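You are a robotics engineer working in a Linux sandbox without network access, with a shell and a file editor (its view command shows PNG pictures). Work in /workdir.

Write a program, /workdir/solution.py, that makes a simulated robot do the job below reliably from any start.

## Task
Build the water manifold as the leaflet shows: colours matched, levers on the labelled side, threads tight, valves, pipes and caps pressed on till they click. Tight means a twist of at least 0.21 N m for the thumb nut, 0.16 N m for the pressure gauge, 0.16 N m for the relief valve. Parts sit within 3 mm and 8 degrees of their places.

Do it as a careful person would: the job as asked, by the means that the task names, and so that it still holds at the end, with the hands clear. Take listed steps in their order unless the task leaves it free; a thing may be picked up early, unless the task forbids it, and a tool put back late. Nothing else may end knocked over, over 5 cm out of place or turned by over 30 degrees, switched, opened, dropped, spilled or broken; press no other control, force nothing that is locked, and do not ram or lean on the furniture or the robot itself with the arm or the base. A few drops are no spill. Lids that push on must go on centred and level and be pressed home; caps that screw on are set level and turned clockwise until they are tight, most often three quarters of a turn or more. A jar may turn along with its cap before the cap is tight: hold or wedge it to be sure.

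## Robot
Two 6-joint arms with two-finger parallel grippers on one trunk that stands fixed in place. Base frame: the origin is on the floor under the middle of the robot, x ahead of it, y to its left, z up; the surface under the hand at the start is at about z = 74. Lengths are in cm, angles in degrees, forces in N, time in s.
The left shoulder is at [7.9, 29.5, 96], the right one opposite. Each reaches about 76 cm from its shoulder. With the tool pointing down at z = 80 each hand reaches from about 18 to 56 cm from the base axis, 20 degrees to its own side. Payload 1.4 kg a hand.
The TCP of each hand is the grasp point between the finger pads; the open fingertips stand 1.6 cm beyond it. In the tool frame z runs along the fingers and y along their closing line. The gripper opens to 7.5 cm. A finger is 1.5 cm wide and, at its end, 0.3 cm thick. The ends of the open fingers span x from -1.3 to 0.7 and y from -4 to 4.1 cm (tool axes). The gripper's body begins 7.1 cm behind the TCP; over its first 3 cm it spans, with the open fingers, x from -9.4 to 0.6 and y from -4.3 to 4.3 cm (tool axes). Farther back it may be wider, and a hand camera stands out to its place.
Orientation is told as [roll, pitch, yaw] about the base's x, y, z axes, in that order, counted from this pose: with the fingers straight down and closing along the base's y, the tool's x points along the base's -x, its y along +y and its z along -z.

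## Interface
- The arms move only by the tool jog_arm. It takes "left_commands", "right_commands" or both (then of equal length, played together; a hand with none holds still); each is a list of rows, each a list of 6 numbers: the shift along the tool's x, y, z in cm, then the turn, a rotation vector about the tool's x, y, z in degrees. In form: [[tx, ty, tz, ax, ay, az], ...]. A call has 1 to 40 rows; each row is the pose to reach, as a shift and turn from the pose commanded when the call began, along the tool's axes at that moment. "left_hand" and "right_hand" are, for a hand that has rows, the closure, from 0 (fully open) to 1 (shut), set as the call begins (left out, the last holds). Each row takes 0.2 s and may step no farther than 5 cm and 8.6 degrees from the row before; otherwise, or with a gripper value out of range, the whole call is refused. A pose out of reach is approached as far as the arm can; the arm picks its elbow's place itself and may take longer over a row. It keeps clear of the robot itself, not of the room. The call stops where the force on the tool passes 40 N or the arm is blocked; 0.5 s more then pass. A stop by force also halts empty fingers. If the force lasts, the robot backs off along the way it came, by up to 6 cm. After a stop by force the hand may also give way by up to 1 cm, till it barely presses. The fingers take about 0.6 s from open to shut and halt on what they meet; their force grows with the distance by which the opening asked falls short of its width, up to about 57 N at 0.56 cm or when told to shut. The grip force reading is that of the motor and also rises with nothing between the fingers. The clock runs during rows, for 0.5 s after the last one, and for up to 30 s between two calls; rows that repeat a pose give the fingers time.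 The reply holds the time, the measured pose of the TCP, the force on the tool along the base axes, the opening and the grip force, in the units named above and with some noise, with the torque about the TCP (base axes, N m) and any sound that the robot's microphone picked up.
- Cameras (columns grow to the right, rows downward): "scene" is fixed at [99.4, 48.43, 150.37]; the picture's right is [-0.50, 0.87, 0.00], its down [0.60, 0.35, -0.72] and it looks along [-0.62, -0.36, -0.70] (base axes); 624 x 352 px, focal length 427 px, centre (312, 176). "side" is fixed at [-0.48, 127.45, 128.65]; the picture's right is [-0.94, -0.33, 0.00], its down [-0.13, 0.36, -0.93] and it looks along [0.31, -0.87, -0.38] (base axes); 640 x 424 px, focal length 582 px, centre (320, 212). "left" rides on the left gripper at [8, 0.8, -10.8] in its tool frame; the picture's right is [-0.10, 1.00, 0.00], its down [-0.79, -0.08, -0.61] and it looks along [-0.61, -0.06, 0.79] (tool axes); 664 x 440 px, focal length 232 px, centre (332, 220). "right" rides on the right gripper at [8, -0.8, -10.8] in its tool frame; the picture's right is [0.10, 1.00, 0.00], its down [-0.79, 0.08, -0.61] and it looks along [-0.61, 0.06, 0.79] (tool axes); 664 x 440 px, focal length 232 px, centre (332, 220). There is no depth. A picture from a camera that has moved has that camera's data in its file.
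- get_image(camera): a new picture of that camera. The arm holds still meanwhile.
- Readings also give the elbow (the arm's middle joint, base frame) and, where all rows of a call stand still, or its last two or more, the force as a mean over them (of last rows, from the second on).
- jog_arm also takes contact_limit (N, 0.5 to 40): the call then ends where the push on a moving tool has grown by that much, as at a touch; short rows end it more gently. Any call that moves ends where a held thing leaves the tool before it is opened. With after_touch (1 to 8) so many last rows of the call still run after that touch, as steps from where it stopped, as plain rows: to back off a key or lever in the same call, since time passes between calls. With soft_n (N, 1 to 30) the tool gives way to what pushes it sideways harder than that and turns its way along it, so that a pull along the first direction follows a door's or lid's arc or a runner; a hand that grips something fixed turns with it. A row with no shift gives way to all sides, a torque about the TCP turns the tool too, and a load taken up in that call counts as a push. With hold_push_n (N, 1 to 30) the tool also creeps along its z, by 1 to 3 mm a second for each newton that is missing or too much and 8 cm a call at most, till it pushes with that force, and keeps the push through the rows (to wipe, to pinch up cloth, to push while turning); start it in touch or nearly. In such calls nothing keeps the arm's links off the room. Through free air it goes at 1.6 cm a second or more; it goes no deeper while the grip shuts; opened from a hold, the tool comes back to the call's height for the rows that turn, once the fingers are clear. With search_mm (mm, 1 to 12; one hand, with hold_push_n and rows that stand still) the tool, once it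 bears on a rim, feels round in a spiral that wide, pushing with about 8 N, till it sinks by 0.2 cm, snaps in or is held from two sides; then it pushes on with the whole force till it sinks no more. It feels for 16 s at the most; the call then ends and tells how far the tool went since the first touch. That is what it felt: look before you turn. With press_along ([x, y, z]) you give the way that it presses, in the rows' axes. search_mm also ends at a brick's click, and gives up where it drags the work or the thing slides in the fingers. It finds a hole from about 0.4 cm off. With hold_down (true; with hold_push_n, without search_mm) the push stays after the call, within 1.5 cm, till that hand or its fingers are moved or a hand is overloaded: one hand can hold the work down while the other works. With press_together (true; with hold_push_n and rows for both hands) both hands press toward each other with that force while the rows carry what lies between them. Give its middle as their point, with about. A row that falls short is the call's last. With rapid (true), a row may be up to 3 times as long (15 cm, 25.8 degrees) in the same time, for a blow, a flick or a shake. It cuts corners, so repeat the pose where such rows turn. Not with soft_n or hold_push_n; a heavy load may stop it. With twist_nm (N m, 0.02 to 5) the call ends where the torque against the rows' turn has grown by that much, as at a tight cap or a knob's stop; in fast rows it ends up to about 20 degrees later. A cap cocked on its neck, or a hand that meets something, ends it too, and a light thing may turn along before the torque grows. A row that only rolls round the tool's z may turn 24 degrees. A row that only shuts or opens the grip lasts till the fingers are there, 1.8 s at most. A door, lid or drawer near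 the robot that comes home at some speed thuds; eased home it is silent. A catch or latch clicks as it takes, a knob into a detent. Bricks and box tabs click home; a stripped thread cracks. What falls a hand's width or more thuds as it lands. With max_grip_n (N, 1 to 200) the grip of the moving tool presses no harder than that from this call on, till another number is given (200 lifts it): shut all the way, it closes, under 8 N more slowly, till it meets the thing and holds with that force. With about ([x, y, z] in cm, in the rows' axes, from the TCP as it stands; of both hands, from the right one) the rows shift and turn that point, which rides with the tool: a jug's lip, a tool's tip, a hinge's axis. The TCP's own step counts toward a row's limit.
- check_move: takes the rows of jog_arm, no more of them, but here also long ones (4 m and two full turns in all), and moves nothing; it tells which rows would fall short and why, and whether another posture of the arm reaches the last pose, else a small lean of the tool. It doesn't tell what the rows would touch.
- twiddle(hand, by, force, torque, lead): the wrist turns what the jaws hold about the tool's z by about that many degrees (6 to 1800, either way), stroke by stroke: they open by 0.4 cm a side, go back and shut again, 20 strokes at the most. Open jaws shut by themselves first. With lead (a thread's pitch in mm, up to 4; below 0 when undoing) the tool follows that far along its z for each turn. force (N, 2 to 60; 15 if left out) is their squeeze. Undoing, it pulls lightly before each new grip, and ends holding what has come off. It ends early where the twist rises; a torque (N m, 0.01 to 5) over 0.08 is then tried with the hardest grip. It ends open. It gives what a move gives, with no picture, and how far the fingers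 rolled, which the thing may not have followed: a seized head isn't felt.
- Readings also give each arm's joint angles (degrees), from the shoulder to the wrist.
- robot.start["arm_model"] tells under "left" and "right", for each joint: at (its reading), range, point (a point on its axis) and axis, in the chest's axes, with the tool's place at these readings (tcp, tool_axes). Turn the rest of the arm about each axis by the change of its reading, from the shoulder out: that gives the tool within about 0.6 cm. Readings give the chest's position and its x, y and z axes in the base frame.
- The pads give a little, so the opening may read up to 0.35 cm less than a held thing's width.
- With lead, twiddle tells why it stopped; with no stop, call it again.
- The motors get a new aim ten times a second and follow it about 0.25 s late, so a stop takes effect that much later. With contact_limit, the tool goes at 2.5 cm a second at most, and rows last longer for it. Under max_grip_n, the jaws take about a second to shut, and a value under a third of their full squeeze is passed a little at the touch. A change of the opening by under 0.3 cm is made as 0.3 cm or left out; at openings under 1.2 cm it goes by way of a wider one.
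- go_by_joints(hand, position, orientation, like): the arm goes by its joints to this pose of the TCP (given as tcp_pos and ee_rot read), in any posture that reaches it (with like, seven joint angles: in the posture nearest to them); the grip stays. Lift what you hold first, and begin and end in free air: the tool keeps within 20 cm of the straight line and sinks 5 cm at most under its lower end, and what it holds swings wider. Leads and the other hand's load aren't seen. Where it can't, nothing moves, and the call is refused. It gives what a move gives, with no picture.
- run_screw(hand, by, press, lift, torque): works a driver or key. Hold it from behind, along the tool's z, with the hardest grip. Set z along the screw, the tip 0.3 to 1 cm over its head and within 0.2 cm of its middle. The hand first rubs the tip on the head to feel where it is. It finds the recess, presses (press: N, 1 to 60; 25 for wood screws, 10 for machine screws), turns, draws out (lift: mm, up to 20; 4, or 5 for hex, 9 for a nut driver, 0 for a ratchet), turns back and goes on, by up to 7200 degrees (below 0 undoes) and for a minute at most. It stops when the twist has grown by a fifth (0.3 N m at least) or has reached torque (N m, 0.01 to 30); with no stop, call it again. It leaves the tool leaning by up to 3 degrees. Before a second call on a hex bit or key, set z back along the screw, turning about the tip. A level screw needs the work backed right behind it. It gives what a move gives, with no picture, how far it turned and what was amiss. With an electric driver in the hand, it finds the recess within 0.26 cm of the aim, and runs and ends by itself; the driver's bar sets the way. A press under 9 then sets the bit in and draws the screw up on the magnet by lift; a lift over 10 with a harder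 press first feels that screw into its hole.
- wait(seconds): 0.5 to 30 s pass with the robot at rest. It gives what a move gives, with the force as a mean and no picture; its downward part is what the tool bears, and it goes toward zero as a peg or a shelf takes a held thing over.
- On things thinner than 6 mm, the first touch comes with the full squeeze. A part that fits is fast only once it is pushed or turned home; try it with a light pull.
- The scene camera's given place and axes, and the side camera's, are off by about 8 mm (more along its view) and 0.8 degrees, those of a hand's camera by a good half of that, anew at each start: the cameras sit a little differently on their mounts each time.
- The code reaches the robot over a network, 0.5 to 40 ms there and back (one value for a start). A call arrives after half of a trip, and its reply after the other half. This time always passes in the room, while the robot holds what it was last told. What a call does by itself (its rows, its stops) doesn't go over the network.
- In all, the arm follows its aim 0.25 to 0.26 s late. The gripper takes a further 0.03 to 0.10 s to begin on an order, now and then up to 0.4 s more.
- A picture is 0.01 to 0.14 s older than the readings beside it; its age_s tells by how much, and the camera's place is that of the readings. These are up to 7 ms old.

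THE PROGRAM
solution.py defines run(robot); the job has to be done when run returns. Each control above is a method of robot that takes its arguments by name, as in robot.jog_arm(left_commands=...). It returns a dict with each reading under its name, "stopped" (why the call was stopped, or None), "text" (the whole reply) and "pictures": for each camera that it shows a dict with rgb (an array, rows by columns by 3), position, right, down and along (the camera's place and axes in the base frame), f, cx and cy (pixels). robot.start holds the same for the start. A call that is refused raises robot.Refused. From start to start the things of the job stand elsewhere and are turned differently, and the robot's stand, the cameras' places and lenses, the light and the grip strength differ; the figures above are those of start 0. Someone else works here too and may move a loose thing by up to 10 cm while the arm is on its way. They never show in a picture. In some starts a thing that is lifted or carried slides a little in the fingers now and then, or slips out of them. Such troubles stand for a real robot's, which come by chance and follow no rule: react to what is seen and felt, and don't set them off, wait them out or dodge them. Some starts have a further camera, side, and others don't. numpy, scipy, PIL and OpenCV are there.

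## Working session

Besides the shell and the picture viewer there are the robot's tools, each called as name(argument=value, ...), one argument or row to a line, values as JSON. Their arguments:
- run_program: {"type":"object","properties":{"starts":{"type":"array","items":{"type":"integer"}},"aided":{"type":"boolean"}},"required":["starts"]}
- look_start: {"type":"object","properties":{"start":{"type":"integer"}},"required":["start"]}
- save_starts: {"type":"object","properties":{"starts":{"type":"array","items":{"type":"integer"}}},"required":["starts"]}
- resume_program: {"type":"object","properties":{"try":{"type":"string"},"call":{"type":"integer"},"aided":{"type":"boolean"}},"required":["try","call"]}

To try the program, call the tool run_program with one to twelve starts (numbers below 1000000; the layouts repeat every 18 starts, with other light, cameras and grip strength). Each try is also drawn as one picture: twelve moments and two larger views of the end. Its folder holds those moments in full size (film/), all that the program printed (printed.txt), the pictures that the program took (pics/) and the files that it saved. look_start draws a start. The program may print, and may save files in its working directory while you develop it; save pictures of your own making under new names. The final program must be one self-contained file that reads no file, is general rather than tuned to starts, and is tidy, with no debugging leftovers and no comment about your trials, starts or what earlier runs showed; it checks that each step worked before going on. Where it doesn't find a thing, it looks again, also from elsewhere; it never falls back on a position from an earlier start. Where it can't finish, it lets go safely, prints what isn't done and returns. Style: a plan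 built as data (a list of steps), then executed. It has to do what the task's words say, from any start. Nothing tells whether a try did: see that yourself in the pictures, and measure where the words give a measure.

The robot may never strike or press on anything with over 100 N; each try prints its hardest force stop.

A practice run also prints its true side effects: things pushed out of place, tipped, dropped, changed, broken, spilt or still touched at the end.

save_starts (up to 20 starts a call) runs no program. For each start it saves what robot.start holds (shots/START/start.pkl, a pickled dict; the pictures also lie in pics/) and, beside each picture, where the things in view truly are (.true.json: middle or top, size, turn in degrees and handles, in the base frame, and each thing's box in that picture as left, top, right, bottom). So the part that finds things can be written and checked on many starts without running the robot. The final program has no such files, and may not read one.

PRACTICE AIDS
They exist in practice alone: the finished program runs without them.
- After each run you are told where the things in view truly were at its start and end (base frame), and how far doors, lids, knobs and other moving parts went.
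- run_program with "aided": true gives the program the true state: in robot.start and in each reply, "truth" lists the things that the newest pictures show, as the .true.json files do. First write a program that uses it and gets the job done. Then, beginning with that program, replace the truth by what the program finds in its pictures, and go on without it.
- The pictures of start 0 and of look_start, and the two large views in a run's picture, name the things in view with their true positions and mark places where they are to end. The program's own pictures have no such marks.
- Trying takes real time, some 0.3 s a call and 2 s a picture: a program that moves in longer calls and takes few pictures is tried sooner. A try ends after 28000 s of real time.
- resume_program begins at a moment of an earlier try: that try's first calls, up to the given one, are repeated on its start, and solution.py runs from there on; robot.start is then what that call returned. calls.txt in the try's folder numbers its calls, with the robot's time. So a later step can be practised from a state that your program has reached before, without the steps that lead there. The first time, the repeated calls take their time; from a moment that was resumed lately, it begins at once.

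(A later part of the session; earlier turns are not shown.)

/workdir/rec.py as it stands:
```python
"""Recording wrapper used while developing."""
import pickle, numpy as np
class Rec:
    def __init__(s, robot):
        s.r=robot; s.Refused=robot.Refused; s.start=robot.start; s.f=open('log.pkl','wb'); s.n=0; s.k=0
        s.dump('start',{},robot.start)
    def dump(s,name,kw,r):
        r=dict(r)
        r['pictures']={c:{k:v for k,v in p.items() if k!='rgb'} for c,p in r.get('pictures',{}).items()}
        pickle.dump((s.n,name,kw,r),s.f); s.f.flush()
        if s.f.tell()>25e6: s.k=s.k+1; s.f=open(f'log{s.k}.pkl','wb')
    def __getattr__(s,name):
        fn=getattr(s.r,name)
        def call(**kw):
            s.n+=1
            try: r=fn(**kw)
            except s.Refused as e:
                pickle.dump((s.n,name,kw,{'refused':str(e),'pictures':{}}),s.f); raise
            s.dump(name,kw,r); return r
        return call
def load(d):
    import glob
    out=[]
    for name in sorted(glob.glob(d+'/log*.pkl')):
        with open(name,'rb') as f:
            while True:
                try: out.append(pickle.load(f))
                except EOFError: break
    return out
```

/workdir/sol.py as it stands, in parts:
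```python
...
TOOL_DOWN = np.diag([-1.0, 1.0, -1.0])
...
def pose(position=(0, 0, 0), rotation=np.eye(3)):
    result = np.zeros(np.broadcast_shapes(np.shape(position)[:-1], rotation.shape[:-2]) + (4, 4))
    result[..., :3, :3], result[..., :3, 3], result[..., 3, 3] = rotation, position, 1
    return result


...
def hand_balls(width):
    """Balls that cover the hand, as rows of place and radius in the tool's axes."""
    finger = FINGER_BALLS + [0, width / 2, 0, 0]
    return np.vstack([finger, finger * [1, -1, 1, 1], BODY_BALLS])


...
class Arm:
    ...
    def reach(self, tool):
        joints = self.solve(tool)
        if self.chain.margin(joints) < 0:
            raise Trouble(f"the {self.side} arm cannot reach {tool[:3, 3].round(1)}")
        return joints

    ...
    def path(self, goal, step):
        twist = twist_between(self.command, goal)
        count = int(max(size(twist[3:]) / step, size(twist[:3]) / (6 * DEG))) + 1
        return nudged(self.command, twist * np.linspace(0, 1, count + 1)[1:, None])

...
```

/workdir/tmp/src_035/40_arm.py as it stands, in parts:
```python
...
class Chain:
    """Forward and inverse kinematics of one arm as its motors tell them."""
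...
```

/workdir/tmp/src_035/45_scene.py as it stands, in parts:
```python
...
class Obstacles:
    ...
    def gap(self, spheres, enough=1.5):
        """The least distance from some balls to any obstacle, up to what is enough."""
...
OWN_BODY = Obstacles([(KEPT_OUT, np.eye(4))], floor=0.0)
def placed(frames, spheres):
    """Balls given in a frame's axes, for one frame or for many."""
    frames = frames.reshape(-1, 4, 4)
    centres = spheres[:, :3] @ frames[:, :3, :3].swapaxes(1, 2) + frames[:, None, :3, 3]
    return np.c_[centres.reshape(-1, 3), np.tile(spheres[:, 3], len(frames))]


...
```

```bash
cd /workdir && grep -H "TROUBLE" runs/036_start*/dbg.txt | sed 's/runs.036_start//; s/.dbg.txt//' | cut -c1-140; cat src/50_motion.py
```

```text
136:[162] TROUBLE spacer at the far end the left arm was stopped: a row fell short 
136:[469] TROUBLE thumb nut at the far end the thumb nut is not where it was 
136:[765] TROUBLE thumb nut at the far end the thumb nut is not home yet 
136:[1150] TROUBLE valve 2 the red lever valve slipped out of the left hand 
136:[1175] TROUBLE valve 2 the red lever valve looks different from near 
136:[1207] TROUBLE valve 2 the right arm was stopped: a row fell short 
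136:[1214] TROUBLE valve 2 the right arm was stopped: a row fell short 
137:[939] TROUBLE valve 2 the red lever valve is not where it was 
140:[1503] TROUBLE pipe 4 the green pipe slipped out of the right hand 
140:[1668] TROUBLE cap 1 the fingers did not shut on the test cap as they should 
140:[1732] TROUBLE cap 1 the test cap is not home yet 
141:[330] TROUBLE thumb nut at the inlet end the thumb nut is not where it was 
141:[1538] TROUBLE pipe 1 the blue pipe does not find its way in 
141:[1569] TROUBLE pipe 1 the blue pipe is not where it was 
143:[825] TROUBLE valve 1 the fingers do not get down to the blue lever valve 
143:[853] TROUBLE valve 1 the fingers did not shut on the blue lever valve as they should 
143:[875] TROUBLE valve 1 the blue lever valve had to be pushed into the open first 
143:[900] TROUBLE valve 1 the fingers did not shut on the blue lever valve as they should 
143:[1853] TROUBLE cap 4 the fingers do not get down to the test cap 
143:[1877] TROUBLE cap 4 the fingers do not get down to the test cap 
144:[1225] TROUBLE valve 4 the green lever valve slipped out of the left hand 
144:[1455] TROUBLE pipe 1 the blue pipe is not home yet 
144:[1887] TROUBLE cap 4 the fingers do not get down to the test cap 
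146:[1306] TROUBLE pipe 2 the fingers do not get down to the red pipe 
147:[272] TROUBLE thumb nut at the inlet end the thumb nut slipped out of the left hand 
147:[427] TROUBLE thumb nut at the inlet end the fingers lost the thumb nut 
147:[436] TROUBLE thumb nut at the inlet end the thumb nut is not where it was 
147:[442] TROUBLE thumb nut at the inlet end the thumb nut is not where it was 
147:[555] TROUBLE thumb nut at the far end the thumb nut is not home yet 
147:[1333] TROUBLE pipe 2 the red pipe slipped out of the right hand 
# ---------------------------------------------------------------- moving and looking with one arm

CLEAR = 1.3


class Arm:
    """One arm with its hand camera. Poses are true ones unless they are called told."""

    def __init__(self, robot, side, scene):
        self.robot, self.side, self.sign, self.scene = robot, side, 1 if side == "left" else -1, scene
        self.chain = Chain(robot.start["arm_model"][side], np.array(robot.start["chest position"]))
        self.calibration = Calibration(self.chain)
        self.joints, self.slack, self.held, self.hold, self.held_width = None, 0.0, None, np.eye(4), 0.0
        self.take(robot.wait(seconds=1))
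        self.command = self.told
        picture = robot.get_image(camera=side)["pictures"][side]
        self.told_lens = inverse(self.told) @ self.told_camera(picture)
        self.lens = self.told_lens
        self.palette = None

    @staticmethod
    def told_camera(picture):
        axes = np.c_[picture["right"], picture["down"], picture["along"]]
        return pose(picture["position"], turn(rotvec_of(axes)))

    def take(self, reply):
        def reading(name):
            return np.array(reply[f"{self.side}_{name}"], float)
        rotation = Rotation.from_euler("xyz", reading("ee_rot"), degrees=True).as_matrix()
        self.told = pose(reading("tcp_pos"), rotation @ TOOL_DOWN)
        joints, rough = self.chain.backward(self.told), reading("joint angles")[Chain.JOINTS] * DEG
        if not abs(joints - rough).max() < DEG:
            joints = rough
        if self.joints is not None:
            self.slack = float(np.clip(self.slack - joints[0] + self.joints[0], -Calibration.PLAY, Calibration.PLAY))
        self.joints, self.width = joints, float(reading("width"))
        self.force, self.moment = reading("ft_force"), reading("moment")
        if self.held and any(sound in reply["text"] for sound in ("snap", "click")):
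            self.held.clicked = True
        log_force(self, reading("ft_force"), reply)
        return reply

    @property
    def tool(self):
        return self.calibration.camera(self.joints, self.slack, self.told, self.told_lens) @ inverse(self.lens)

    @property
    def load(self):
        """The pose of the held part."""
        return self.tool @ self.hold

    @property
    def lead(self):
        """How far the command lies below the tool; the soft arm pushes the harder the more that is."""
        return self.told[2, 3] - self.command[2, 3]

    @property
    def link_to_tool(self):
        return self.calibration.mount_error(self.told_lens) @ inverse(self.lens)

    def tool_at(self, joints):
        return self.calibration.arm_error(joints) @ self.chain.forward(joints)[0] @ self.link_to_tool

    def solve(self, tool):
        """The joints that put the tool at a true pose, or at each of many; NaN where it is out of reach."""
        link = tool @ inverse(self.link_to_tool)
        joints = self.chain.backward(inverse(self.calibration.arm_error(self.joints)) @ link)
        for _ in range(3):
            joints = self.chain.backward(inverse(self.calibration.arm_error(joints)) @ link)
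        return joints

    def margin(self, tool):
        return self.chain.margin(self.solve(tool))

    def reach(self, tool):
        joints = self.solve(tool)
        if self.chain.margin(joints) < 0:
            raise Trouble(f"the {self.side} arm cannot reach {tool[:3, 3].round(1)}")
        return joints

    def balls_at(self, joints, width):
        """Balls that cover the hand, the wrist and the forearm."""
        points = self.chain.forward(joints)[2].reshape(-1, 6, 3)
        limb = np.vstack([points[:, 4], *[points[:, 3] * (1 - s) + points[:, 2] * s for s in (0, 0.25, 0.5)]])
        return np.vstack([placed(self.tool_at(joints), hand_balls(width)),
                          placed(self.calibration.foot, balls(limb, 6.0))])

    def own_gap(self, joints, width):
        """How far the hand stays from where the robot would stop it for its own body's sake."""
        return OWN_BODY.gap(placed(self.chain.forward(joints)[0], hand_balls(width)))

    def gap_at(self, joints, obstacles, width=None):
        width = self.width if width is None else width
        spheres = self.balls_at(joints, width)
        if self.held:
            spheres = np.vstack([spheres, placed(self.tool_at(joints) @ self.hold, balls(self.held.kind.skin, 0))])
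        return min(obstacles.gap(spheres), 2 * self.own_gap(joints, width))

    def play(self, poses, width=None, **options):
        """Runs through told poses, one a row. Gives the last reply."""
        for first in range(0, len(poses), 40):
            batch = poses[first:first + 40]
            steps = [inverse(self.command) @ told for told in batch]
            rows = [[*map(float, step[:3, 3]), *map(float, rotvec_of(step[:3, :3]) / DEG)] for step in steps]
            if width is not None:
                options[f"{self.side}_hand"] = float(np.clip(1 - width / OPEN, 0, 1))
            try:
                reply = self.take(self.robot.jog_arm(**{f"{self.side}_commands": rows}, **options))
            except self.robot.Refused as refusal:
                raise Trouble(f"a move of the {self.side} arm was refused: {refusal}") from None
            end = self.told if reply["stopped"] else batch[-1]
            if not reply["stopped"] and (short := re.search(r"\(row (\d+).*short by ([\d.]+)", reply["text"])):
                before, goal = [self.command, *batch][int(short[1]) - 1:][:2]
                step = twist_between(before, goal)
                end = nudged(before, step * max(1 - float(short[2]) / (size(step[3:]) + 1e-6), 0))
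                reply["stopped"] = "a row fell short"
            if "leant on" in reply["text"] and not reply["stopped"]:
                reply["stopped"] = "it leant on something"
            self.command = pose(end[:3, 3], turn(rotvec_of(end[:3, :3])))
            if reply["stopped"]:
                break
        return reply

    def relax(self, width=None):
        """Takes off whatever push the arm exerts."""
        self.play([*self.path(self.told, 2.0), self.told], width)

    def sweep(self, start, goal, stride, twist):
        """Joint angles from one posture to another, in steps no longer than these."""
        count = int(abs(goal - start).max() / twist) + 1
        while True:
            joints = np.linspace(start, goal, count + 1)
            tools = self.chain.forward(joints)[0]
            turns = np.linalg.norm(rotvec_of(tools[1:, :3, :3] @ tools[:-1, :3, :3].swapaxes(1, 2)), axis=1)
            worst = max(turns.max() / twist, np.linalg.norm(np.diff(tools[:, :3, 3], axis=0), axis=1).max() / stride)
            if worst <= 1:
                return joints[1:]
            count = int(count * worst) + 1

    def route(self, goal, width):
        """Postures that lead to a posture through free air, high over the table where that can be done."""
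        known, wary, start = self.scene.obstacles(self.held), self.scene.obstacles(self.held, wary=True), self.joints
        need = min(CLEAR, self.gap_at(start, known, width) - 0.1, self.gap_at(goal, known, width) - 0.1)

        def free(a, b, obstacles=known):
            return self.gap_at(self.sweep(a, b, 1.5, 6 * DEG), obstacles, width) >= need

        def escapes(end):
            tool = self.tool_at(end)
            inwards = unit((self.chain.points[0] - tool[:3, 3]) * [1, 1, 0])
            lifts = [Z * up + inwards * back for up in (3, 6, 9, 13, 18) for back in (0, 3, 8)]
            raised = [joints for joints in self.solve(shifted(tool, lifts)) if self.chain.margin(joints) > 0]
            return [end] + [joints for joints in raised if free(end, joints)]

        if free(start, goal, known if size((self.tool_at(goal) - self.tool)[:2, 3]) < 5 else wary):
            return [goal]
        ends, high = [escapes(start), escapes(goal)], np.array([0, 105, 60, 90]) * DEG
        for obstacles in (wary, known):
            clear = [[joints for joints in each if self.gap_at(joints, obstacles, width) >= need] for each in ends]
            pairs = sorted(itertools.product(*clear), key=lambda pair: size(pair[0] - start) + size(pair[1] - goal))
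            ways = pairs[::1 + len(pairs) // 20] + [[a, np.r_[a[0], high, a[5]], np.r_[b[0], high, b[5]], b]
                                                    for a, b in pairs[::-1 - len(pairs) // 8]]
            for way in ways:
                if all(free(a, b, obstacles) for a, b in zip(way, way[1:])):
                    return [*way, goal]
        raise Trouble(f"the {self.side} arm finds no free way")

    def back_out(self, width):
        """Draws a hand that is close to things straight up or back, till its fingers have room for this opening."""
        obstacles, tool = self.scene.obstacles(self.held), self.tool
        if self.gap_at(self.joints, obstacles, width) > 0.4:
            return
        least = min(self.gap_at(self.joints, obstacles) - 0.15, 0.4)
        for far, way in itertools.product(range(1, 13), (self.scene.way_up(tool), -tool[:3, 2])):
            joints = self.solve(shifted(tool, np.linspace(0, far, 2 * far + 1)[:, None] * way))
            if (self.chain.margin(joints).min() > 0 and self.gap_at(joints[-1], obstacles, width) > 0.9
                    and self.gap_at(joints, obstacles) > least):
                log('  back out', far, way, round(least, 2))
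                return self.check(self.shift(far * way, 1.0))

    def travel(self, tool, width=None):
        """Goes to a pose through free air."""
        widest = self.width if width is None else max(width, self.width)
        if not abs(self.chain.backward(self.command) - self.joints).max() < 10 * DEG:
            self.relax()
        self.back_out(widest)
        way = [self.chain.backward(self.command), *self.route(self.reach(tool), widest)]
        joints = np.vstack([[*self.sweep(a, b, 3.0, 7.5 * DEG), b] for a, b in zip(way, way[1:]) if size(a - b) > 0])
        self.check(self.play(self.chain.forward(joints)[0], width))

    def path(self, goal, step):
        twist = twist_between(self.command, goal)
        count = int(max(size(twist[3:]) / step, size(twist[:3]) / (6 * DEG))) + 1
        return nudged(self.command, twist * np.linspace(0, 1, count + 1)[1:, None])

    def line(self, tool, step=2.0, width=None, **options):
        """Goes straight to a pose."""
        return self.play(self.path(self.chain.forward(self.reach(tool))[0], step), width, **options)

    def shift(self, by, step=2.0, width=None, **options):
        return self.play(self.path(shifted(self.command, by), step), width, **options)

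    @property
    def emptied(self):
        """Whether the part that should be held is gone from between the fingers."""
        return self.held is not None and self.width < 0.6 * self.held_width

    def check(self, reply):
        if self.emptied:
            raise Trouble(f"the {self.held.kind.name} slipped out of the {self.side} hand")
        if reply["stopped"]:
            raise Trouble(f"the {self.side} arm was stopped: {reply['stopped']}")

    def settle(self, tool, within=0.06, height=0.15, rounds=14):
        """Nudges the soft arm till it rests at a pose, but does not lean on what may hold it up."""
        lead = self.command - self.told
        for _ in range(rounds):
            if size((self.command - self.told - lead)[:3, 3]) > 2.5 or self.force[2] > 17:
                log('  held up', self.force, (self.command - self.told - lead)[:3, 3])
                return self.relax()
            miss = twist_between(self.tool, tool)
            if size(miss[3:5]) < within and abs(miss[5]) < height and size(miss[:3]) < 0.8 * DEG:
                return
            miss[3:] *= min(1.0, 1.0 / (size(miss[3:]) + 1e-9))
            miss[:3] *= min(0.6, 3 * DEG / (size(miss[:3]) + 1e-9))
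            self.check(self.play([nudged(self.command, 0.8 * miss)]))

    def look(self):
        self.take(self.robot.wait(seconds=0.5))
        picture = self.robot.get_image(camera=self.side)["pictures"][self.side]
        told = (self.joints, self.slack, self.told_camera(picture) @ inverse(self.told_lens), self.told_lens)
        hand = [(solids, inverse(self.lens) @ frame) for solids, frame in hand_bodies(self.width)]
        camera = self.calibration.camera(*told)
        if self.palette is None:
            self.palette = Palette(wood_colour([Shot(picture, camera, None, hand)]))
        return Shot(picture, camera, self.palette, hand, told)

    def aimed(self, target, distance, yaw, pitch, roll=0.0, drop=-25 * DEG):
        """Tool poses from which the camera shows a point some angle below the picture's middle."""
        cameras = tool_pose((0, 0, 0), yaw, pitch, roll) @ self.lens
        rays = turned(cameras, [0, math.sin(drop), math.cos(drop)])
        cameras[..., :3, 3] = target - rays * np.asarray(distance)[..., None]
        return cameras @ inverse(self.lens), rays

    def first_free(self, tools, costs):
        """The cheapest of some poses that is in reach and clear of everything."""
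        joints, obstacles = self.solve(tools), self.scene.obstacles(self.held)
        order = np.argsort(costs + 0.1 * np.linalg.norm(joints - self.joints, axis=1))
        for k in order[self.chain.margin(joints)[order] > 4 * DEG][:600]:
            if self.gap_at(joints[k], obstacles) >= 1.5:
                return tools[k]
        raise Trouble(f"the {self.side} arm finds no place to look from")

    def look_at(self, target, distance, along=-Z):
        """Takes a picture of a point from about this far and in about this direction."""
        yaw, pitch, roll, far = combinations(np.arange(-135, 136, 15) * DEG, np.arange(-45, 21, 10) * DEG,
                                             np.arange(-30, 31, 15) * DEG, distance * np.array([0.85, 1, 1.2, 1.5]))
        tools, rays = self.aimed(target, far, yaw, pitch, roll)
        hidden = np.isfinite(cast([(TRUNK, self.scene.trunk)], target + 2 * Z, -rays)[0])
        costs = angle_between(rays, along) + abs(far / distance - 1) + 0.3 * abs(roll) + 5 * hidden
        self.travel(self.first_free(tools, costs))
        return self.look()
```

```bash
cd /workdir && echo 136; W=230 ./lg 036_start136 600 800 "grep -v step\|!!" | cut -c1-230; echo 145; W=230 ./lg 036_start145 385 535 "grep -v step\|!!" | cut -c1-230
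```

```text
136
[600] stroke 1550 [-0.78 0.67 0.94 -0.33 -0.43 -0.03] [-0.1 -0.27 0.05] 2.52 F[0. -3. 3.] None T(-0.1 -15.2 3.7 t0 y87)
[602] stroke 1610 [-0.57 0.4 1.41 -0.19 -0.22 0.02] [-0.04 -0.02 0.12] 2.69 F[4. -3. 1.] None T(-0.1 -15.2 3.7 t0 y29)
[604] stroke 1670 [-0.62 0.83 1.18 -0.24 -0.39 0.04] [-0.15 -0.26 0.11] 2.52 F[-2. -4. 5.] None T(-0.1 -15.2 3.7 t0 y-36)
[606] stroke 1730 [-0.72 0.55 1.02 -0.26 -0.32 -0.11] [-0.11 -0.14 0.06] 2.52 F[1. -3. 4.] None T(-0.1 -15.2 3.7 t0 y-90)
[608] stroke 1790 [-0.66 0.43 1.21 -0.22 -0.28 -0.01] [-0.14 -0.04 0.11] 2.66 F[3. -1. 2.] None T(-0.1 -15.2 3.6 t0 y-148)
[610] stroke 1850 [-0.41 0.55 1.35 -0.22 -0.23 0.03] [-0.22 -0.25 0.13] 2.62 F[-0. -2. 5.] None T(-0.1 -15.2 3.6 t0 y152)
[612] stroke 1910 [-0.22 0.18 0.98 -0.21 -0.25 -0.02] [-0.27 0.04 0.11] 2.48 F[1. -2. 3.] None T(-0.1 -15.2 3.6 t0 y94)
[614] stroke 1970 [-0.66 0.43 1.61 -0.24 -0.27 -0.06] [-0.14 -0.52 0.04] 2.66 F[-1. -2. 3.] None T(-0.1 -15.2 3.6 t0 y36)
[616] stroke 2030 [-0.34 0.43 1.43 -0.23 -0.26 0.07] [-0.12 -0.32 0.07] 2.66 F[-1. -4. 5.] None T(-0.1 -15.2 3.6 t0 y-23)
[618] stroke 2090 [-0.56 0.7 1.17 -0.21 -0.34 -0.07] [-0.19 -0.18 0.08] 2.52 F[1. -2. 3.] None T(-0.1 -15.2 3.5 t0 y-82)
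[620] stroke 2150 [-0.68 0.64 1.04 -0.26 -0.35 0.04] [-0.1 -0.34 0.08] 2.52 F[-3. -3. 6.] None T(-0.1 -15.2 3.5 t0 y-135)
[622] stroke 2210 [-0.75 0.46 1. -0.24 -0.3 -0.03] [-0.1 -0.26 0.06] 2.69 F[0. -2. 5.] None T(-0.1 -15.2 3.5 t0 y166)
[624] stroke 2244 [-1.02 -0.09 -0. -0.05 -0.33 -0.04] [0.04 0.15 -0.01] 2.62 F[-1. 0. 0.] 24 T(-0.1 -15.2 3.5 t0 y130)
[640] tighten [0.2 0.23 0.24 0.26 0.18 0.22 0.17 0.14 0.09 0.07 -0.06 -0.08 0.08 0.23] friction 0.09 [-0.49 -0.5 3.21 0.03 -0.12 0.18] T(-0.1 -15.2 3.5 t0 y129)
[642] stroke 2274 [-0.2 -0.01 0. -0.04 -0.1 -0.03] [0.14 -0.08 -0.26] 2.69 F[-4. -0. 1.] -8 T(-0.1 -15.2 3.5 t0 y130)
[658] tighten [0.16 0.33 0.25 0.37 0.23 0.21 0.12 0.13 0.15 0.08 0.02 -0.07 -0.01 0.21] friction 0.09 [-0.15 -0.19 3.25 0.05 -0.15 -0.02] T(-0.1 -15.2 3.5 t0 y129)
[660] stroke 2302 [-0.29 -0.2 0. 0.07 -0.17 -0.02] [0.13 -0.1 -0.27] 2.69 F[-2. 0. -0.] -8 T(-0.1 -15.2 3.5 t0 y130)
[676] tighten [0.12 0.23 0.25 0.28 0.21 0.18 0.18 0.2 0.12 0.11 0.02 -0.05 -0.07 0.11] friction 0.09 [-0.19 -0.4 2.91 0.04 -0.13 -0.03] T(-0.1 -15.2 3.5 t0 y130)
[678] stroke 2328 [-0.01 -0.22 0. 0.06 -0.16 -0.04] [0.11 -0.06 -0.33] 2.69 F[-2. -0. -0.] -8 T(-0.1 -15.2 3.5 t0 y131)
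[692] tighten [0.08 0.32 0.38 0.3 0.16 0.16 0.05 0.07 -0.01 -0.04 -0.1 0.17] friction 0.09 [-0.34 -0.23 3.56 0.05 -0.1 0.02] T(-0.1 -15.2 3.5 t0 y130)
[694] stroke 2354 [-0.23 -0.26 0. 0.05 -0.15 -0.04] [0.1 -0.06 -0.25] 2.69 F[-3. 0. -0.] -9 T(-0.1 -15.2 3.5 t0 y132)
[709] tighten [0.29 0.18 0.23 0.31 0.25 0.12 0.15 0.1 0.02 -0.04 -0.13 0.09 0.35] friction 0.09 [-0.35 -0.55 3.09 0.07 -0.17 -0. ] T(-0.1 -15.2 3.5 t0 y131)
[711] stroke 2382 [-0.23 -0.28 0. 0.01 -0.12 -0.09] [-0.12 0.01 -0.3 ] 2.66 F[-4. 1. -0.] -8 T(-0.1 -15.2 3.5 t0 y135)
[726] tighten [0.19 0.1 0.16 0.13 0.14 0.08 -0.11 -0.03 0.12 0.07 0.17 0.18 0.14] friction 0.09 [-0.73 -0.64 4.4 0.12 -0.32 -0.03] T(-0.1 -15.2 3.5 t0 y133)
[728] stroke 2409 [-0.57 -0.17 0. 0.12 -0.26 -0.01] [-0.04 0.01 -0.2 ] 2.66 F[-3. -0. 0.] -8 T(-0.1 -15.2 3.5 t0 y134)
[742] tighten [0.13 0.22 0.17 0.16 0.11 0.08 0.09 -0.08 -0.06 0.06 0.1 0.4 ] friction 0.09 [-0.6 -0.71 4.08 0.08 -0.2 -0.11] T(-0.1 -15.2 3.5 t0 y133)
[744] stroke 2435 [-0.37 -0.25 0. 0.07 -0.15 0.06] [-0.06 -0.04 -0.21] 2.66 F[-4. 1. 0.] -9 T(-0.1 -15.2 3.5 t0 y134)
[759] tighten [0.13 0.26 0.15 0.11 0.11 0.01 -0.13 -0.08 0.02 0.08 0.2 0.24 0.21] friction 0.09 [-0.66 -0.52 4.02 0.12 -0.34 -0.04] T(-0.1 -15.2 3.5 t0 y132)
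[765] inspect [46, 45, 21] 63 [0.36 -0.31 -0. -0. -0.02 -0.07] T(-0.1 -15.2 3.5 t0 y132)
[765] TROUBLE thumb nut at the far end the thumb nut is not home yet 
[765] checkpoint == thumb nut at the far end sim 1182.6
[765] carry thumb nut [34.09 -21.23 78.15] 1.0 r w2.72 10>10
[768] track thumb nut 0.4 0.69 41 [-0. 0. 0. 0.1 -0.11 -0.1 ]
[768] track thumb nut 0.4 0.69 41 [-0. 0. 0. 0.11 -0.13 -0.15]
[773] track thumb nut 0.46 0.64 80 [-0. 0.01 0. 0. 0.01 -0.05]
[773] track thumb nut 0.46 0.65 81 [-0.01 0.01 0. 0.01 0.01 -0.06]
[775] down [-0.08 0.13 -0.03 -0.01 0.06 -0.07] open 5.41 F[0. -1. 1.]
[776] shut 2.62 2.72 [-0.3 0.11 0.04 -0.05 -0.01 0. ]
[777] squared [0.06 0.09 0.08 -0.02 -0.02 -0.02] [0.11 -0.08 -0.25] T(-0.1 -15.2 3.5 t0 y132)
[778] sink [0.15 -0.07 0.15 0.1 -0. -0.35] push 0.54 F[-4. 0. 5.] T(-0.1 -15.2 3.5 t0 y132)
[779] screw from 5 to 50 opening 3.62 height 0.0
[791] tighten [-0.09 -0.01 0.06 0.15 0.34 0.42 0.34 0.33 0.45 0.45] friction 0.08 [-0.71 -0.6 4.82 0.02 -0.27 0.02] T(-0.1 -15.2 3.5 t0 y125)
[796] inspect [34, 36, 23] 66 [0.46 -0.54 0. -0.03 -0.03 0.03] T(-0.1 -15.2 3.5 t0 y125)
[796] checkpoint == pressure gauge sim 1212.1
[796] carry pressure gauge [18.85 -36.13 76.87] 1.0 r w4.55 0>0
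145
[386] stroke 2065 [0.42 0.32 0.81 0.01 0.17 -0.09] [0.31 0.17 0.09] 2.5 F[-2. -0. -0.] None T(0.0 15.2 3.5 t0 y29)
[388] stroke 2110 [0.31 0.17 0.46 -0.02 0.08 -0.02] [0.03 0. 0.05] 2.5 F[-5. 1. -0.] None T(0.0 15.2 3.5 t0 y-16)
[390] stroke 2155 [0.33 0.15 1.07 0.03 0.1 0.02] [0.22 0.14 0.07] 2.5 F[-2. -0. -0.] None T(0.0 15.2 3.5 t0 y-61)
[392] stroke 2177 [0.61 -0.05 -0. 0.11 -0.03 -0.21] [0.22 0.01 -0.19] 2.5 F[2. -1. 2.] 17 T(0.0 15.2 3.5 t0 y-84)
[406] tighten [0.19 0.36 0.19 0.18 0.1 0.1 0.06 -0.01 -0.15 0.03 0.22 0.28] friction 0.08 [1.07 0.44 3.42 0.09 0.36 0.06] T(0.0 15.2 3.5 t0 y-85)
[408] stroke 2202 [0.21 0.19 0. 0.11 0.24 0. ] [0.17 0.12 -0.3 ] 2.67 F[3. 1. 1.] -4 T(0.1 15.2 3.5 t0 y-81)
[424] tighten [0.32 0.19 0.15 0.13 0.12 0.09 0.09 -0.03 -0.13 0.27 0.24 0.24 0.28 0.31] friction 0.08 [1.38 0.47 4.16 0.07 0.43 -0.13] T(0.1 15.2 3.5 t0 y-85)
[426] stroke 2229 [-0.08 0.12 0. 0.06 0.12 0.05] [0.09 0.16 -0.2 ] 2.68 F[2. -1. 0.] -4 T(0.0 15.2 3.5 t0 y-83)
[442] tighten [0.16 0.2 0.17 0.24 0.12 0.14 0.09 0. 0.02 -0.08 0.16 0.29 0.21 0.28] friction 0.08 [1.15 0.53 3.72 0.06 0.5 -0.05] T(0.0 15.2 3.5 t0 y-85)
[444] stroke 2256 [0.08 0.26 0. 0.02 0.23 0.02] [0.08 0.11 -0.19] 2.68 F[2. -0. -1.] -4 T(0.0 15.2 3.5 t0 y-83)
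[459] tighten [0.15 0.38 0.24 0.32 0.25 0.09 0.09 0.1 0. -0.12 0.11 0.23 0.35] friction 0.08 [1.18 0.51 3.79 0.01 0.46 -0.04] T(0.0 15.2 3.5 t0 y-84)
[461] stroke 2282 [-0.03 0.33 0. -0.01 0.21 0.06] [-0.05 -0.06 -0.22] 2.67 F[0. 1. -1.] -4 T(0.0 15.2 3.5 t0 y-82)
[475] tighten [0.02 0.32 0.17 0.17 0.09 0.09 -0.02 -0.12 0.09 0.32 0.25 0.25] friction 0.08 [0.33 0.65 3.66 -0.01 0.09 -0.05] T(0.0 15.2 3.5 t0 y-84)
[477] stroke 2308 [0.03 0.45 0. -0. 0.21 0.05] [0.08 0.1 -0.2 ] 2.67 F[3. -0. 1.] -4 T(0.0 15.2 3.5 t0 y-82)
[491] tighten [0.35 0.14 0.12 0.02 0.1 0.05 0.03 -0.12 0.07 0.31 0.24 0.33] friction 0.08 [0.21 0.57 3.63 -0.06 0.05 -0.06] T(0.0 15.2 3.5 t0 y-84)
[493] stroke 2334 [-0.03 0.33 0. -0.05 0.15 -0.05] [0.1 0.09 -0.19] 2.68 F[3. 0. 0.] -4 T(0.0 15.2 3.5 t0 y-83)
[509] tighten [0.19 0.16 0.19 0.18 0.22 0.12 0.02 0.06 0.02 -0.02 0.25 0.13 0.41 0.25] friction 0.08 [1.11 0.82 3.64 -0.04 0.4 -0. ] T(-0.1 15.2 3.5 t0 y-85)
[511] stroke 2361 [0.21 0.59 0. -0.03 0.12 0.06] [0.14 0.05 -0.29] 2.67 F[2. 1. 1.] -4 T(-0.1 15.2 3.5 t0 y-82)
[527] tighten [0.11 0.15 0.31 0.26 0.23 0.17 0.01 0.08 -0.14 0.01 0.19 0.32 0.32 0.36] friction 0.08 [1.18 0.61 3.76 -0.06 0.44 -0.19] T(-0.1 15.2 3.5 t0 y-85)
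[532] inspect [42, 40, 34] 72 [-0.58 -0.21 0. -0.02 0.04 -0.04] T(-0.1 15.2 3.5 t0 y-85)
[532] checkpoint == thumb nut at the far end sim 775.0
[532] carry thumb nut [28.67 38.86 75.2 ] 1.0 l w2.72 -20>-20
[535] track thumb nut 0.99 0.97 66 [-0.01 0.01 0. -0.01 0.07 -0.06]
[535] track thumb nut 0.99 0.97 66 [-0.01 0.01 0. -0.01 0.07 -0.06]
```

```bash
cd /workdir && echo 136; W=200 ./lg 036_start136 150 170 "grep -v step" | cut -c1-200;  W=200 ./lg 036_start136 1150 1260 "grep -v step\|track\|sink\|press" | cut -c1-200; cat > tmp/tx.py <<'E'
import sys; sys.path.insert(0,'/workdir')
import rec,numpy as np
np.set_printoptions(precision=1,suppress=True)
L={x[0]:x for x in rec.load('/workdir/runs/'+sys.argv[1])}
for n in map(int,sys.argv[2:]):
    _,name,kw,r=L[n]; print(n,name,{k:(len(v) if isinstance(v,list) else v) for k,v in kw.items()}); print('\n'.join(l for l in r['text'].split('\n') if not l.startswith(('chest','truth')))[:900])
E
./py tmp/tx.py 036_start136 162 1207 1214
```

```text
136
[150] sink [0.1 0.24 0.01 0.04 0.05 0.6 ] push -0.06 F[-1. 2. 1.] T(0.0 15.2 1.3 t0 y16)
[151] sink [0.05 0.16 0.04 0.06 0.04 0.15] push 0.35 F[-0. 1. 4.] T(0.1 15.2 0.9 t0 y16)
[152] sink [0.05 0.16 0.04 0.07 0.04 0.14] push 0.74 F[-1. 0. 6.] T(0.1 15.2 0.9 t0 y16)
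[152] is in? [0.05 0.16 0.04 0.07 0.04 0.14]
[153] sink [0.05 0.16 0.04 0.07 0.04 0.14] push 0.74 F[-1. -0. 5.] T(0.1 15.2 0.9 t0 y16)
[158] inspect [52, 52, 19] 64 [-0.09 0.03 -0. 0.03 0. 0.22] T(0.1 15.1 0.9 t0 y16)
[158] checkpoint == spacer at the far end sim 252.6
[158] carry spacer sleeve [22.37 36.99 75.74] 1.0 l w2.17 5>5 stop[27. 3.]u
[161] track spacer sleeve 0.74 0.74 34 [-0.01 -0.04 -0. -0.14 0.11 0.03]
[161] track spacer sleeve 0.7 0.76 35 [-0.01 -0.04 0. -0.14 0.12 0. ]
[162] TROUBLE spacer at the far end the left arm was stopped: a row fell short 
[164] checkpoint == spacer at the far end sim 265.3
[164] carry spacer sleeve [22.23 37.11 75.74] 1.0 l w2.17 15>15 stop[27. 3.]u
[167] track spacer sleeve 0.93 0.91 40 [0. 0. 0. -0. -0.06 0.04]
[167] track spacer sleeve 0.93 0.91 39 [0. 0. 0. -0. -0.06 0.03]
[1150] !! left stopped in row 4 (left hand): the held thing left the tool [-0.1 0. 0.2]
[1150] TROUBLE valve 2 the red lever valve slipped out of the left hand 
[1152] checkpoint == valve 2 sim 1801.9
[1163] found red lever valve [40.08 34.49 75.74] 0.0 0.75 0.82
[1163] survey 3 missing [] trays {1: array([0. , -4.75, 32.5 ]), -1: array([0. , -6.25, -32.25])}
[1172] found red lever valve [40.16 34.31 75.92] 0.0 0.69 0.76
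[1172] examined red lever valve [40.16 34.31 75.92] tilt 90 0.76 TRUE [40.8, 34.2, 75.5] tilt 90
[1172] carry red lever valve [40.16 34.31 75.92] 0.0 l w5.0 10>10 stop[20. -11.]
[1175] rivals [-0.29 0.49 -0.26 -0.29] [0.24 0.49]
[1175] TROUBLE valve 2 the red lever valve looks different from near 
[1175] checkpoint == valve 2 sim 1847.8
[1175] carry red lever valve [40.17 34.47 75.91] -0.0 l w5.0 12>12 stop[20. -6.]
[1178] rivals [-0.32 0.5 -0.33 -0.32] [0.5 0.28]
[1184] down [-0.13 0.14 -0.09 0.02 -0.03 0.04] open 7.5 F[-6. -1. 2.]
[1185] shut 4.97 5.0 [0. -0.11 -0.03 -0. -0.07 0.06]
[1189] held 96 0.7 [0.17 0.76 -0.32 -0.05 0. -0.01] | other 92 [0.13 -3.66 -0.29 -0.31 0.01 0.4 ] 4.97
[1192] held 95 0.69 [-0.18 0.66 0.39 -0.03 -0. -0.01] | other 73 [-0.08 -2.72 0.13 -0.28 0.01 0.38] 4.97
[1195] step [0. 0.] [0.01 -0.28 -0.01 0.07 0.08 0.61] push -0.38 F[0. 1. 0.] T(-13.5 -2.8 -0.1 t90 y10)
[1196] step [0. 0.] [0.18 -0.17 0.05 -0.11 0.06 0.17] push -0.14 F[-2. 3. 0.] T(-13.7 -2.8 -0.5 t91 y9)
[1197] step [0. 0.] [0.18 -0.16 -0.05 -0.09 0.05 0.16] push 0.29 F[-0. 3. 2.] T(-13.7 -2.8 -0.5 t91 y9)
[1198] step [0. 0.] [0.08 -0.18 -0.03 -0.08 -0.01 0.15] push 0.58 F[-1. 3. 2.] T(-13.7 -2.8 -0.5 t91 y9)
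[1202] carry red lever valve [20.31 -8.6 75.17] 0.0 r w3.49 35>-55 stop[23. -6.]u
[1206] rivals [-0.22 0.9 -0.21 -0.2 ] [0.9 0.68]
[1207] TROUBLE valve 2 the right arm was stopped: a row fell short 
[1209] checkpoint == valve 2 sim 1912.1
[1209] carry red lever valve [20.44 -8.53 75.18] 0.0 r w3.49 -45>-45 SHOVE stop[23. -5.]
[1209] back out 3 [0. 0. 1.] 0.4
[1213] rivals [-0.29 0.77 -0.27 -0.28] [0.77 0.53]
[1214] TROUBLE valve 2 the right arm was stopped: a row fell short 
[1216] checkpoint == valve 3 sim 1928.0
[1216] carry white lever valve [37.5 18.13 77.22] 1.0 l w2.34 -20>-20
[1216] back out 1 [0. 0. 1.] 0.4
[1221] rivals [-0.34 -0.33 0.74 -0.31] [0.74 0.27 -0.28 -0.53]
[1226] down [0.14 0.18 -0.28 -0.07 0.02 0.02] open 4.95 F[-3. 1. 2.]
[1227] shut 2.34 2.34 [0.03 -0.01 -0.15 0.02 -0.03 0.11]
[1231] held 130 0.92 [-0.21 0.26 -0.47 -0.02 0. 0.02] | other 129 [-0.19 0.12 -0.41 -0.04 0. 0.05] 2.34
[1234] held 113 0.8 [-0.1 -0.07 -0.05 -0.01 0. 0. ] | other 90 [-0.43 3. -0.78 -0.02 -0.01 0.36] 2.34
[1234] mount 542 787 [-0.13 0.26 -0.18 0.07 0.15 0.15]
[1239] held 116 0.82 [0.02 -0.04 -0.01 -0.01 -0. 0. ] | other 110 [0.07 0.36 0.94 0.13 0. -0.13] 2.34
[1239] mount 565 832 [-0.19 0.32 -0.27 0.03 0.13 0.17]
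[1243] step [0. 0.] [0.07 0.14 -0.01 -0. 0.16 2.03] push -0.49 F[3. -3. -1.] T(-0.6 -2.2 7.8 t0 y-90)
[1244] step [0. 0.] [0.06 0.13 0.12 0. 0.16 1.96] push 0.23 F[-2. 2. -2.] T(-0.6 -2.2 7.8 t0 y-90)
[1245] step [0. 0.] [-0.23 -0.05 0.17 0.09 0.02 1.91] push 0.48 F[-3. 3. 1.] T(-0.6 -2.4 7.8 t0 y-90)
[1246] step [0. 0.] [-0.52 -0.23 0.24 0.16 -0.08 1.68] push 0.55 F[1. -0. 0.] T(-0.5 -2.5 7.5 t1 y-90)
[1247] step [0. 0.] [-0.62 -0.33 0.27 0.12 -0.09 1.59] push 0.21 F[4. -5. 1.] T(-0.5 -2.4 7.4 t1 y-90)
[1248] step [0. 0.] [-0.82 -0.52 0.2 0.08 -0.1 1.54] push 0.46 F[2. -2. 3.] T(-0.5 -2.4 7.4 t1 y-90)
[1249] step [0. 0.] [-1.11 -0.69 0.11 0.05 -0.08 1.54] push 0.76 F[2. -1. 4.] T(-0.5 -2.4 7.4 t1 y-90)
[1250] step [0. 0.] [-1.21 -0.79 0.18 0.06 -0.06 1.56] push 0.71 F[3. -2. 3.] T(-0.5 -2.4 7.3 t2 y-90)
[1251] step [0. 0.] [-1.31 -0.89 0.18 0.06 -0.06 1.56] push 0.7 F[2. -2. 4.] T(-0.6 -2.4 7.3 t2 y-90)
[1252] step [0. 0.] [-1.5 -0.97 0.18 0.05 -0.07 1.56] push 0.7 F[1. -2. 2.] T(-0.6 -2.4 7.3 t2 y-90)
[1253] step [0. 0.] [-1.59 -0.97 0.18 0.04 -0.09 1.54] push 0.68 F[2. -3. 4.] T(-0.6 -2.4 7.3 t2 y-90)
[1254] step [-0.04 -0.02] [-0.54 -0.35 0.3 -0.36 0.48 1.46] push 0.62 F[-3. 6. 2.] T(-1.0 -1.9 7.4 t1 y-90)
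[1255] step [0.02 -0.06] [-0.15 -0.17 0.27 -0.2 0.3 1.5 ] push 0.74 F[2. -5. 6.] T(-0.8 -2.0 7.4 t0 y-90)
[1256] step [0.08 -0.01] [-0.24 -0.15 0.22 0.01 -0.03 1.1 ] push 0.31 F[3. -6. 2.] T(-0.6 -2.4 6.9 t1 y-90)
[1260] held 118 0.82 [0.11 1.41 0.16 0.09 0. -0.07] | other 127 [0.14 2.13 0.51 0.11 0. -0.06] 2.34
[1260] is in? [-0.53 1.07 0.02 -0.12 0. 0.95]
[1260] most push 42
162 jog_arm {'left_commands': 4, 'left_hand': 0.6027570397635129}
time: 262.6
left_tcp_pos: [22.22, 36.41, 81.17]
left_ee_rot: [0.1, 6.6, 75.0]
left_ft_force: [0.2, 0.5, 0.8]
left_moment: [0.0, 0.07, -0.03]
left_width: 2.94
left_gripper_force: 0.1
left_joint angles: [-34.9, 5.4, 0.0, 143.0, 36.7, 85.8, 39.9]
left_elbow: [9.7, 32.59, 122.31]
left hand out of reach, approached as far as the arm can: row 3 (row 3: the arm would meet the robot's body; short by 0.7 cm and 0.0 degrees)
right_tcp_pos: [27.34, -42.03, 98.38]
right_ee_rot: [1.3, -0.9, -18.3]
right_ft_force: [0.4, 0.8, -0.2]
right_moment: [0.0, -0.06, 0.02]
right_width: 7.49
right_gripper_force: 0.0
right_joint angles: [-28.5, 2.8, 0.0, 100.7, 75.8, 88.6, -10.2]
right_elbow: [8.88, -31.59, 122.4]
left joints allow a turn about the tool's z of: [170.0, -30.0]
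1207 jog_arm {'right_commands': 5, 'right_hand': 0.3733461043530787}
time: 1909.4
left_tcp_pos: [27.43, 41.61, 97.89]
left_ee_rot: [-1.2, -0.7, 18.4]
left_ft_force: [1.2, 0.8, 0.8]
left_moment: [0.03, -0.07, 0.03]
left_width: 7.49
left_gripper_force: 0.1
left_joint angles: [-27.6, 2.8, 0.0, 101.9, 74.9, 88.7, -9.2]
left_elbow: [8.91, 31.5, 122.4]
right_tcp_pos: [22.06, -10.29, 78.54]
right_ee_rot: [1.5, 36.8, -75.5]
right_ft_force: [-0.2, -0.3, 1.8]
right_moment: [-0.02, 0.06, 0.02]
right_width: 4.69
right_gripper_force: 0.0
right_joint angles: [19.0, 21.5, 0.0, 154.4, -1.1, 53.4, 96.8]
right_elbow: [17.01, -26.2, 120.59]
right hand out of reach, approached as far as the arm can: row 5 (row 5: the arm would meet the robot's body; short by 0.3 cm and 0.0 degrees)
right joints allow a turn about the tool's z of: [20.0, -80.0]
1214 jog_arm {'right_commands': 4, 'right_hand': 0.42667943768619765}
time: 1925.3
left_tcp_pos: [27.39, 41.59, 97.92]
left_ee_rot: [-1.2, -0.6, 18.5]
left_ft_force: [0.7, -0.3, -0.4]
left_moment: [-0.01, -0.02, -0.02]
left_width: 7.49
left_gripper_force: 0.2
left_joint angles: [-27.7, 2.8, 0.0, 101.9, 74.9, 88.7, -9.2]
left_elbow: [8.91, 31.5, 122.4]
right_tcp_pos: [22.19, -10.15, 79.78]
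right_ee_rot: [-1.1, -46.3, 104.6]
right_ft_force: [0.4, -1.0, 4.1]
right_moment: [-0.06, 0.07, 0.01]
right_width: 4.3
right_gripper_force: 0.0
right_joint angles: [31.4, 5.8, 0.0, 153.4, 2.7, 46.6, -65.6]
right_elbow: [9.99, -27.6, 122.29]
right hand out of reach, approached as far as the arm can: row 4 (row 4: the arm would meet the robot's body; short by 1.6 cm and 0.0 degrees)
right joints allow a turn about the tool's z of: [60.0, -10.0]
```

```bash
cd /workdir && grep -n "OWN_BODY" -B6 -A6 src/45_scene.py src/40_arm.py | head -70; grep -n "def hand_balls" -B25 -A14 src/*.py | cut -d- -f3- | head -70; cat > tmp/ob.py <<'E'
import sys; sys.path.insert(0,'/workdir')
from lab import *
import glob,re
for run in sorted(glob.glob('/workdir/runs/03[1-46]_start*')):
    txt=open(run+'/dbg.txt').read()
    if 'fell short' not in txt: continue
    L=rec.load(run); ch={s:Chain(L[0][3]['arm_model'][s],np.array(L[0][3]['chest position'])) for s in ('left','right')}
    for n,name,kw,r in L:
        if isinstance(r,dict) and (m:=re.search(r"(left|right) hand out of reach.*\(row \d+: (.*?); short by ([\d.]+)",r.get('text',''))):
            s=m[1]; T=pose(r[s+'_tcp_pos'],Rotation.from_euler('xyz',r[s+'_ee_rot'],degrees=True).as_matrix()@TOOL_DOWN)
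            B=placed(T,hand_balls(r[s+'_width'])); g=[OWN_BODY.gap(b[None],9) for b in B]; k=np.argmin(g)
            print(run[-12:],n,s,m[2][-12:],m[3],'tcp',T[:3,3],'gap',round(g[k],2),'ball',B[k],hand_balls(r[s+'_width'])[k],r[s+'_joint angles'])
E
./py tmp/ob.py
```

```text
src/45_scene.py-41-            if len(near):
src/45_scene.py-42-                planes = self.planes[k]
src/45_scene.py-43-                least = min(least, ((centres[near] @ planes[:, :3].T + planes[:, 3]).max(1) - radii[near]).min())
src/45_scene.py-44-        return least
src/45_scene.py-45-
src/45_scene.py-46-
src/45_scene.py:47:OWN_BODY = Obstacles([(KEPT_OUT, np.eye(4))], floor=0.0)
src/45_scene.py-48-
src/45_scene.py-49-
src/45_scene.py-50-def placed(frames, spheres):
src/45_scene.py-51-    """Balls given in a frame's axes, for one frame or for many."""
src/45_scene.py-52-    frames = frames.reshape(-1, 4, 4)
src/45_scene.py-53-    centres = spheres[:, :3] @ frames[:, :3, :3].swapaxes(1, 2) + frames[:, None, :3, 3]
                   for corner in [(front, 0, z), (front, front_y, z), (back, 0, z), (back, back_y, z)]], BLACK)
            for pair in zip(cuts, cuts[1:])]


FINGER = finger(0.55, (-0.56, -2.98, -6.0, -9.4, -9.4))
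FINGER_ROOM = finger(0.65, (-0.72, -4.0, -7.3, -9.4, -9.4))
PALM = [box(BLACK, (-9.4, 0.7), (-4.8, 4.8), (-9.0, -6.4))]
MIRROR = np.diag([1.0, -1.0, 1.0, 1.0])


def hand_bodies(width):
    """The fingers and the gripper's body in the tool's axes."""
    return [(FINGER, pose(Y * width / 2)), (FINGER, MIRROR @ pose(Y * width / 2)), (PALM, np.eye(4))]


def balls(points, radius):
    return np.c_[points, np.full(len(points), radius)]


FINGER_BALLS = np.vstack([balls(solid.skin(spacing), radius) for solid, spacing, radius
                          in zip(FINGER_ROOM, (0.45, 0.8, 1.2, 1.2), (0.0, 0.15, 0.3, 0.3))])
BODY_BALLS = np.vstack([balls(PALM[0].skin(1.6), 0.5), balls([(-4.4, 0, z) for z in (-11, -14, -17)], 3.8),
                        balls([(x, 0, -11.7) for x in (0, 2, 4, 6)], 1.5), balls([(8.7, 0, -11.6)], 3.0)])


src/25_parts.py:182:def hand_balls(width):
    """Balls that cover the hand, as rows of place and radius in the tool's axes."""
    finger = FINGER_BALLS + [0, width / 2, 0, 0]
    return np.vstack([finger, finger * [1, -1, 1, 1], BODY_BALLS])

Traceback (most recent call last):
  File "/workdir/tmp/ob.py", line 7, in <module>
    L=rec.load(run); ch={s:Chain(L[0][3]['arm_model'][s],np.array(L[0][3]['chest position'])) for s in ('left','right')}
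                                 ~^^^
IndexError: list index out of range
```

```bash
cd /workdir && sed -i "s/L=rec.load(run); ch=.*/L=rec.load(run)/" tmp/ob.py && ./py tmp/ob.py; grep -n "KEPT_OUT\|^TRUNK\|^BEAM" -A3 src/25_parts.py
```

```text
/032_start94 1912 right robot's body 1.1 tcp [ 22.54 -39.69  80.24] gap 0.38 ball [ 17.78 -40.99  86.57   0.5 ] [ 0.7 -4.8 -6.4  0.5] [-45.7, 15.5, 0.0, 136.0, 38.4, 81.5, 37.1]
/032_start94 1992 right robot's body 1.5 tcp [ 22.54 -39.63  80.71] gap 0.09 ball [ 17.29 -42.16  86.62   0.3 ] [-0.53 -5.43 -6.26  0.3 ] [-45.5, 14.6, 0.0, 135.8, 39.5, 81.5, 37.2]
/032_start96 824 left he shoulder) 0.5 tcp [29.64 14.03 93.3 ] gap 3.64 ball [21.04  5.65 90.44  0.5 ] [-9.4 -4.8 -6.4  0.5] [59.4, 34.7, 0.0, 94.8, 86.7, 126.4, -40.8]
/032_start96 825 left he shoulder) 0.5 tcp [29.64 14.04 93.39] gap 3.63 ball [21.03  5.68 90.5   0.5 ] [-9.4 -4.8 -6.4  0.5] [59.4, 34.7, 0.0, 94.8, 86.9, 126.5, -40.9]
034_start122 1757 left robot's body 1.7 tcp [21.73  7.07 80.61] gap 0.4 ball [17.6  4.3 87.1  0.3] [ 0.65 -5.05 -6.4   0.3 ] [58.8, 39.2, 0.0, 99.4, 59.7, 91.9, -13.6]
034_start122 1788 left robot's body 0.3 tcp [21.88  7.25 81.02] gap 0.3 ball [17.5   5.88 86.58  0.3 ] [ 0.65 -4.95 -5.2   0.3 ] [57.7, 31.5, 0.0, 107.8, 51.5, 89.5, -18.7]
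034_start123 872 left he shoulder) 0.7 tcp [27.35  8.2  93.36] gap 4.24 ball [20.42 -0.08 91.04  0.3 ] [-9.4  -2.54 -5.2   0.3 ] [66.7, 35.3, 0.0, 87.2, 86.5, 120.7, -41.4]
034_start123 873 left he shoulder) 0.6 tcp [27.37  8.29 93.45] gap 4.33 ball [20.44  0.02 91.13  0.3 ] [-9.4  -2.54 -5.2   0.3 ] [66.6, 35.2, 0.0, 87.2, 86.7, 120.7, -41.6]
034_start125 1307 left he shoulder) 0.6 tcp [29.86  8.41 89.69] gap 3.16 ball [20.56 -1.88 89.79  0.5 ] [-9.4 -4.8 -9.   0.5] [62.2, 45.5, 0.0, 81.1, 86.8, 120.9, -41.1]
034_start125 1308 left he shoulder) 0.5 tcp [29.82  8.5  89.81] gap 3.1 ball [20.5  -1.77 89.88  0.5 ] [-9.4 -4.8 -9.   0.5] [62.1, 45.4, 0.0, 81.1, 87.1, 120.9, -41.2]
036_start136 162 left robot's body 0.7 tcp [22.22 36.41 81.17] gap 0.53 ball [17.8  38.43 87.53  0.5 ] [-0.08  4.8  -6.4   0.5 ] [-34.9, 5.4, 0.0, 143.0, 36.7, 85.8, 39.9]
036_start136 1207 right robot's body 0.3 tcp [ 22.06 -10.29  78.54] gap 0.33 ball [ 17.53 -14.8   83.94   0.3 ] [ 0.65 -5.35 -6.4   0.3 ] [19.0, 21.5, 0.0, 154.4, -1.1, 53.4, 96.8]
036_start136 1214 right robot's body 1.6 tcp [ 22.19 -10.15  79.78] gap 0.49 ball [ 17.89 -13.15  87.     0.5 ] [-3.96  4.8  -6.4   0.5 ] [31.4, 5.8, 0.0, 153.4, 2.7, 46.6, -65.6]
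141:BEAM_FRONT = 16.3
142:TRUNK = [box(BLACK, (-8, BEAM_FRONT), (-42.5, 42.5), (78, 85.9)), box(BLACK, (-8, 1), (-4, 4), (85, 150)),
143-         *[lathe(BLACK, (11, 85), (11, 102), sides=10, at=pose((6, y, 0))) for y in (30, -30)]]
144-# The room round its own body that the robot keeps the hands out of, as the motors tell their poses.
145:KEPT_OUT = [box(BLACK, (-8, BEAM_FRONT + 0.6), (-43.5, 43.5), (78, 86.5)),
146-            *[lathe(BLACK, (13, 85), (13, 104), sides=16, at=pose((6, y, 0))) for y in (30, -30)]]
147-LEAFLET_WIDTH, LEAFLET_HEIGHT, LEAFLET_SLOPE = 42.6, 27.0, 0.5
148-UNSEEN = [box(WOOD, (0, 90), (-80, 80), (TABLE, TABLE + 7))]
```

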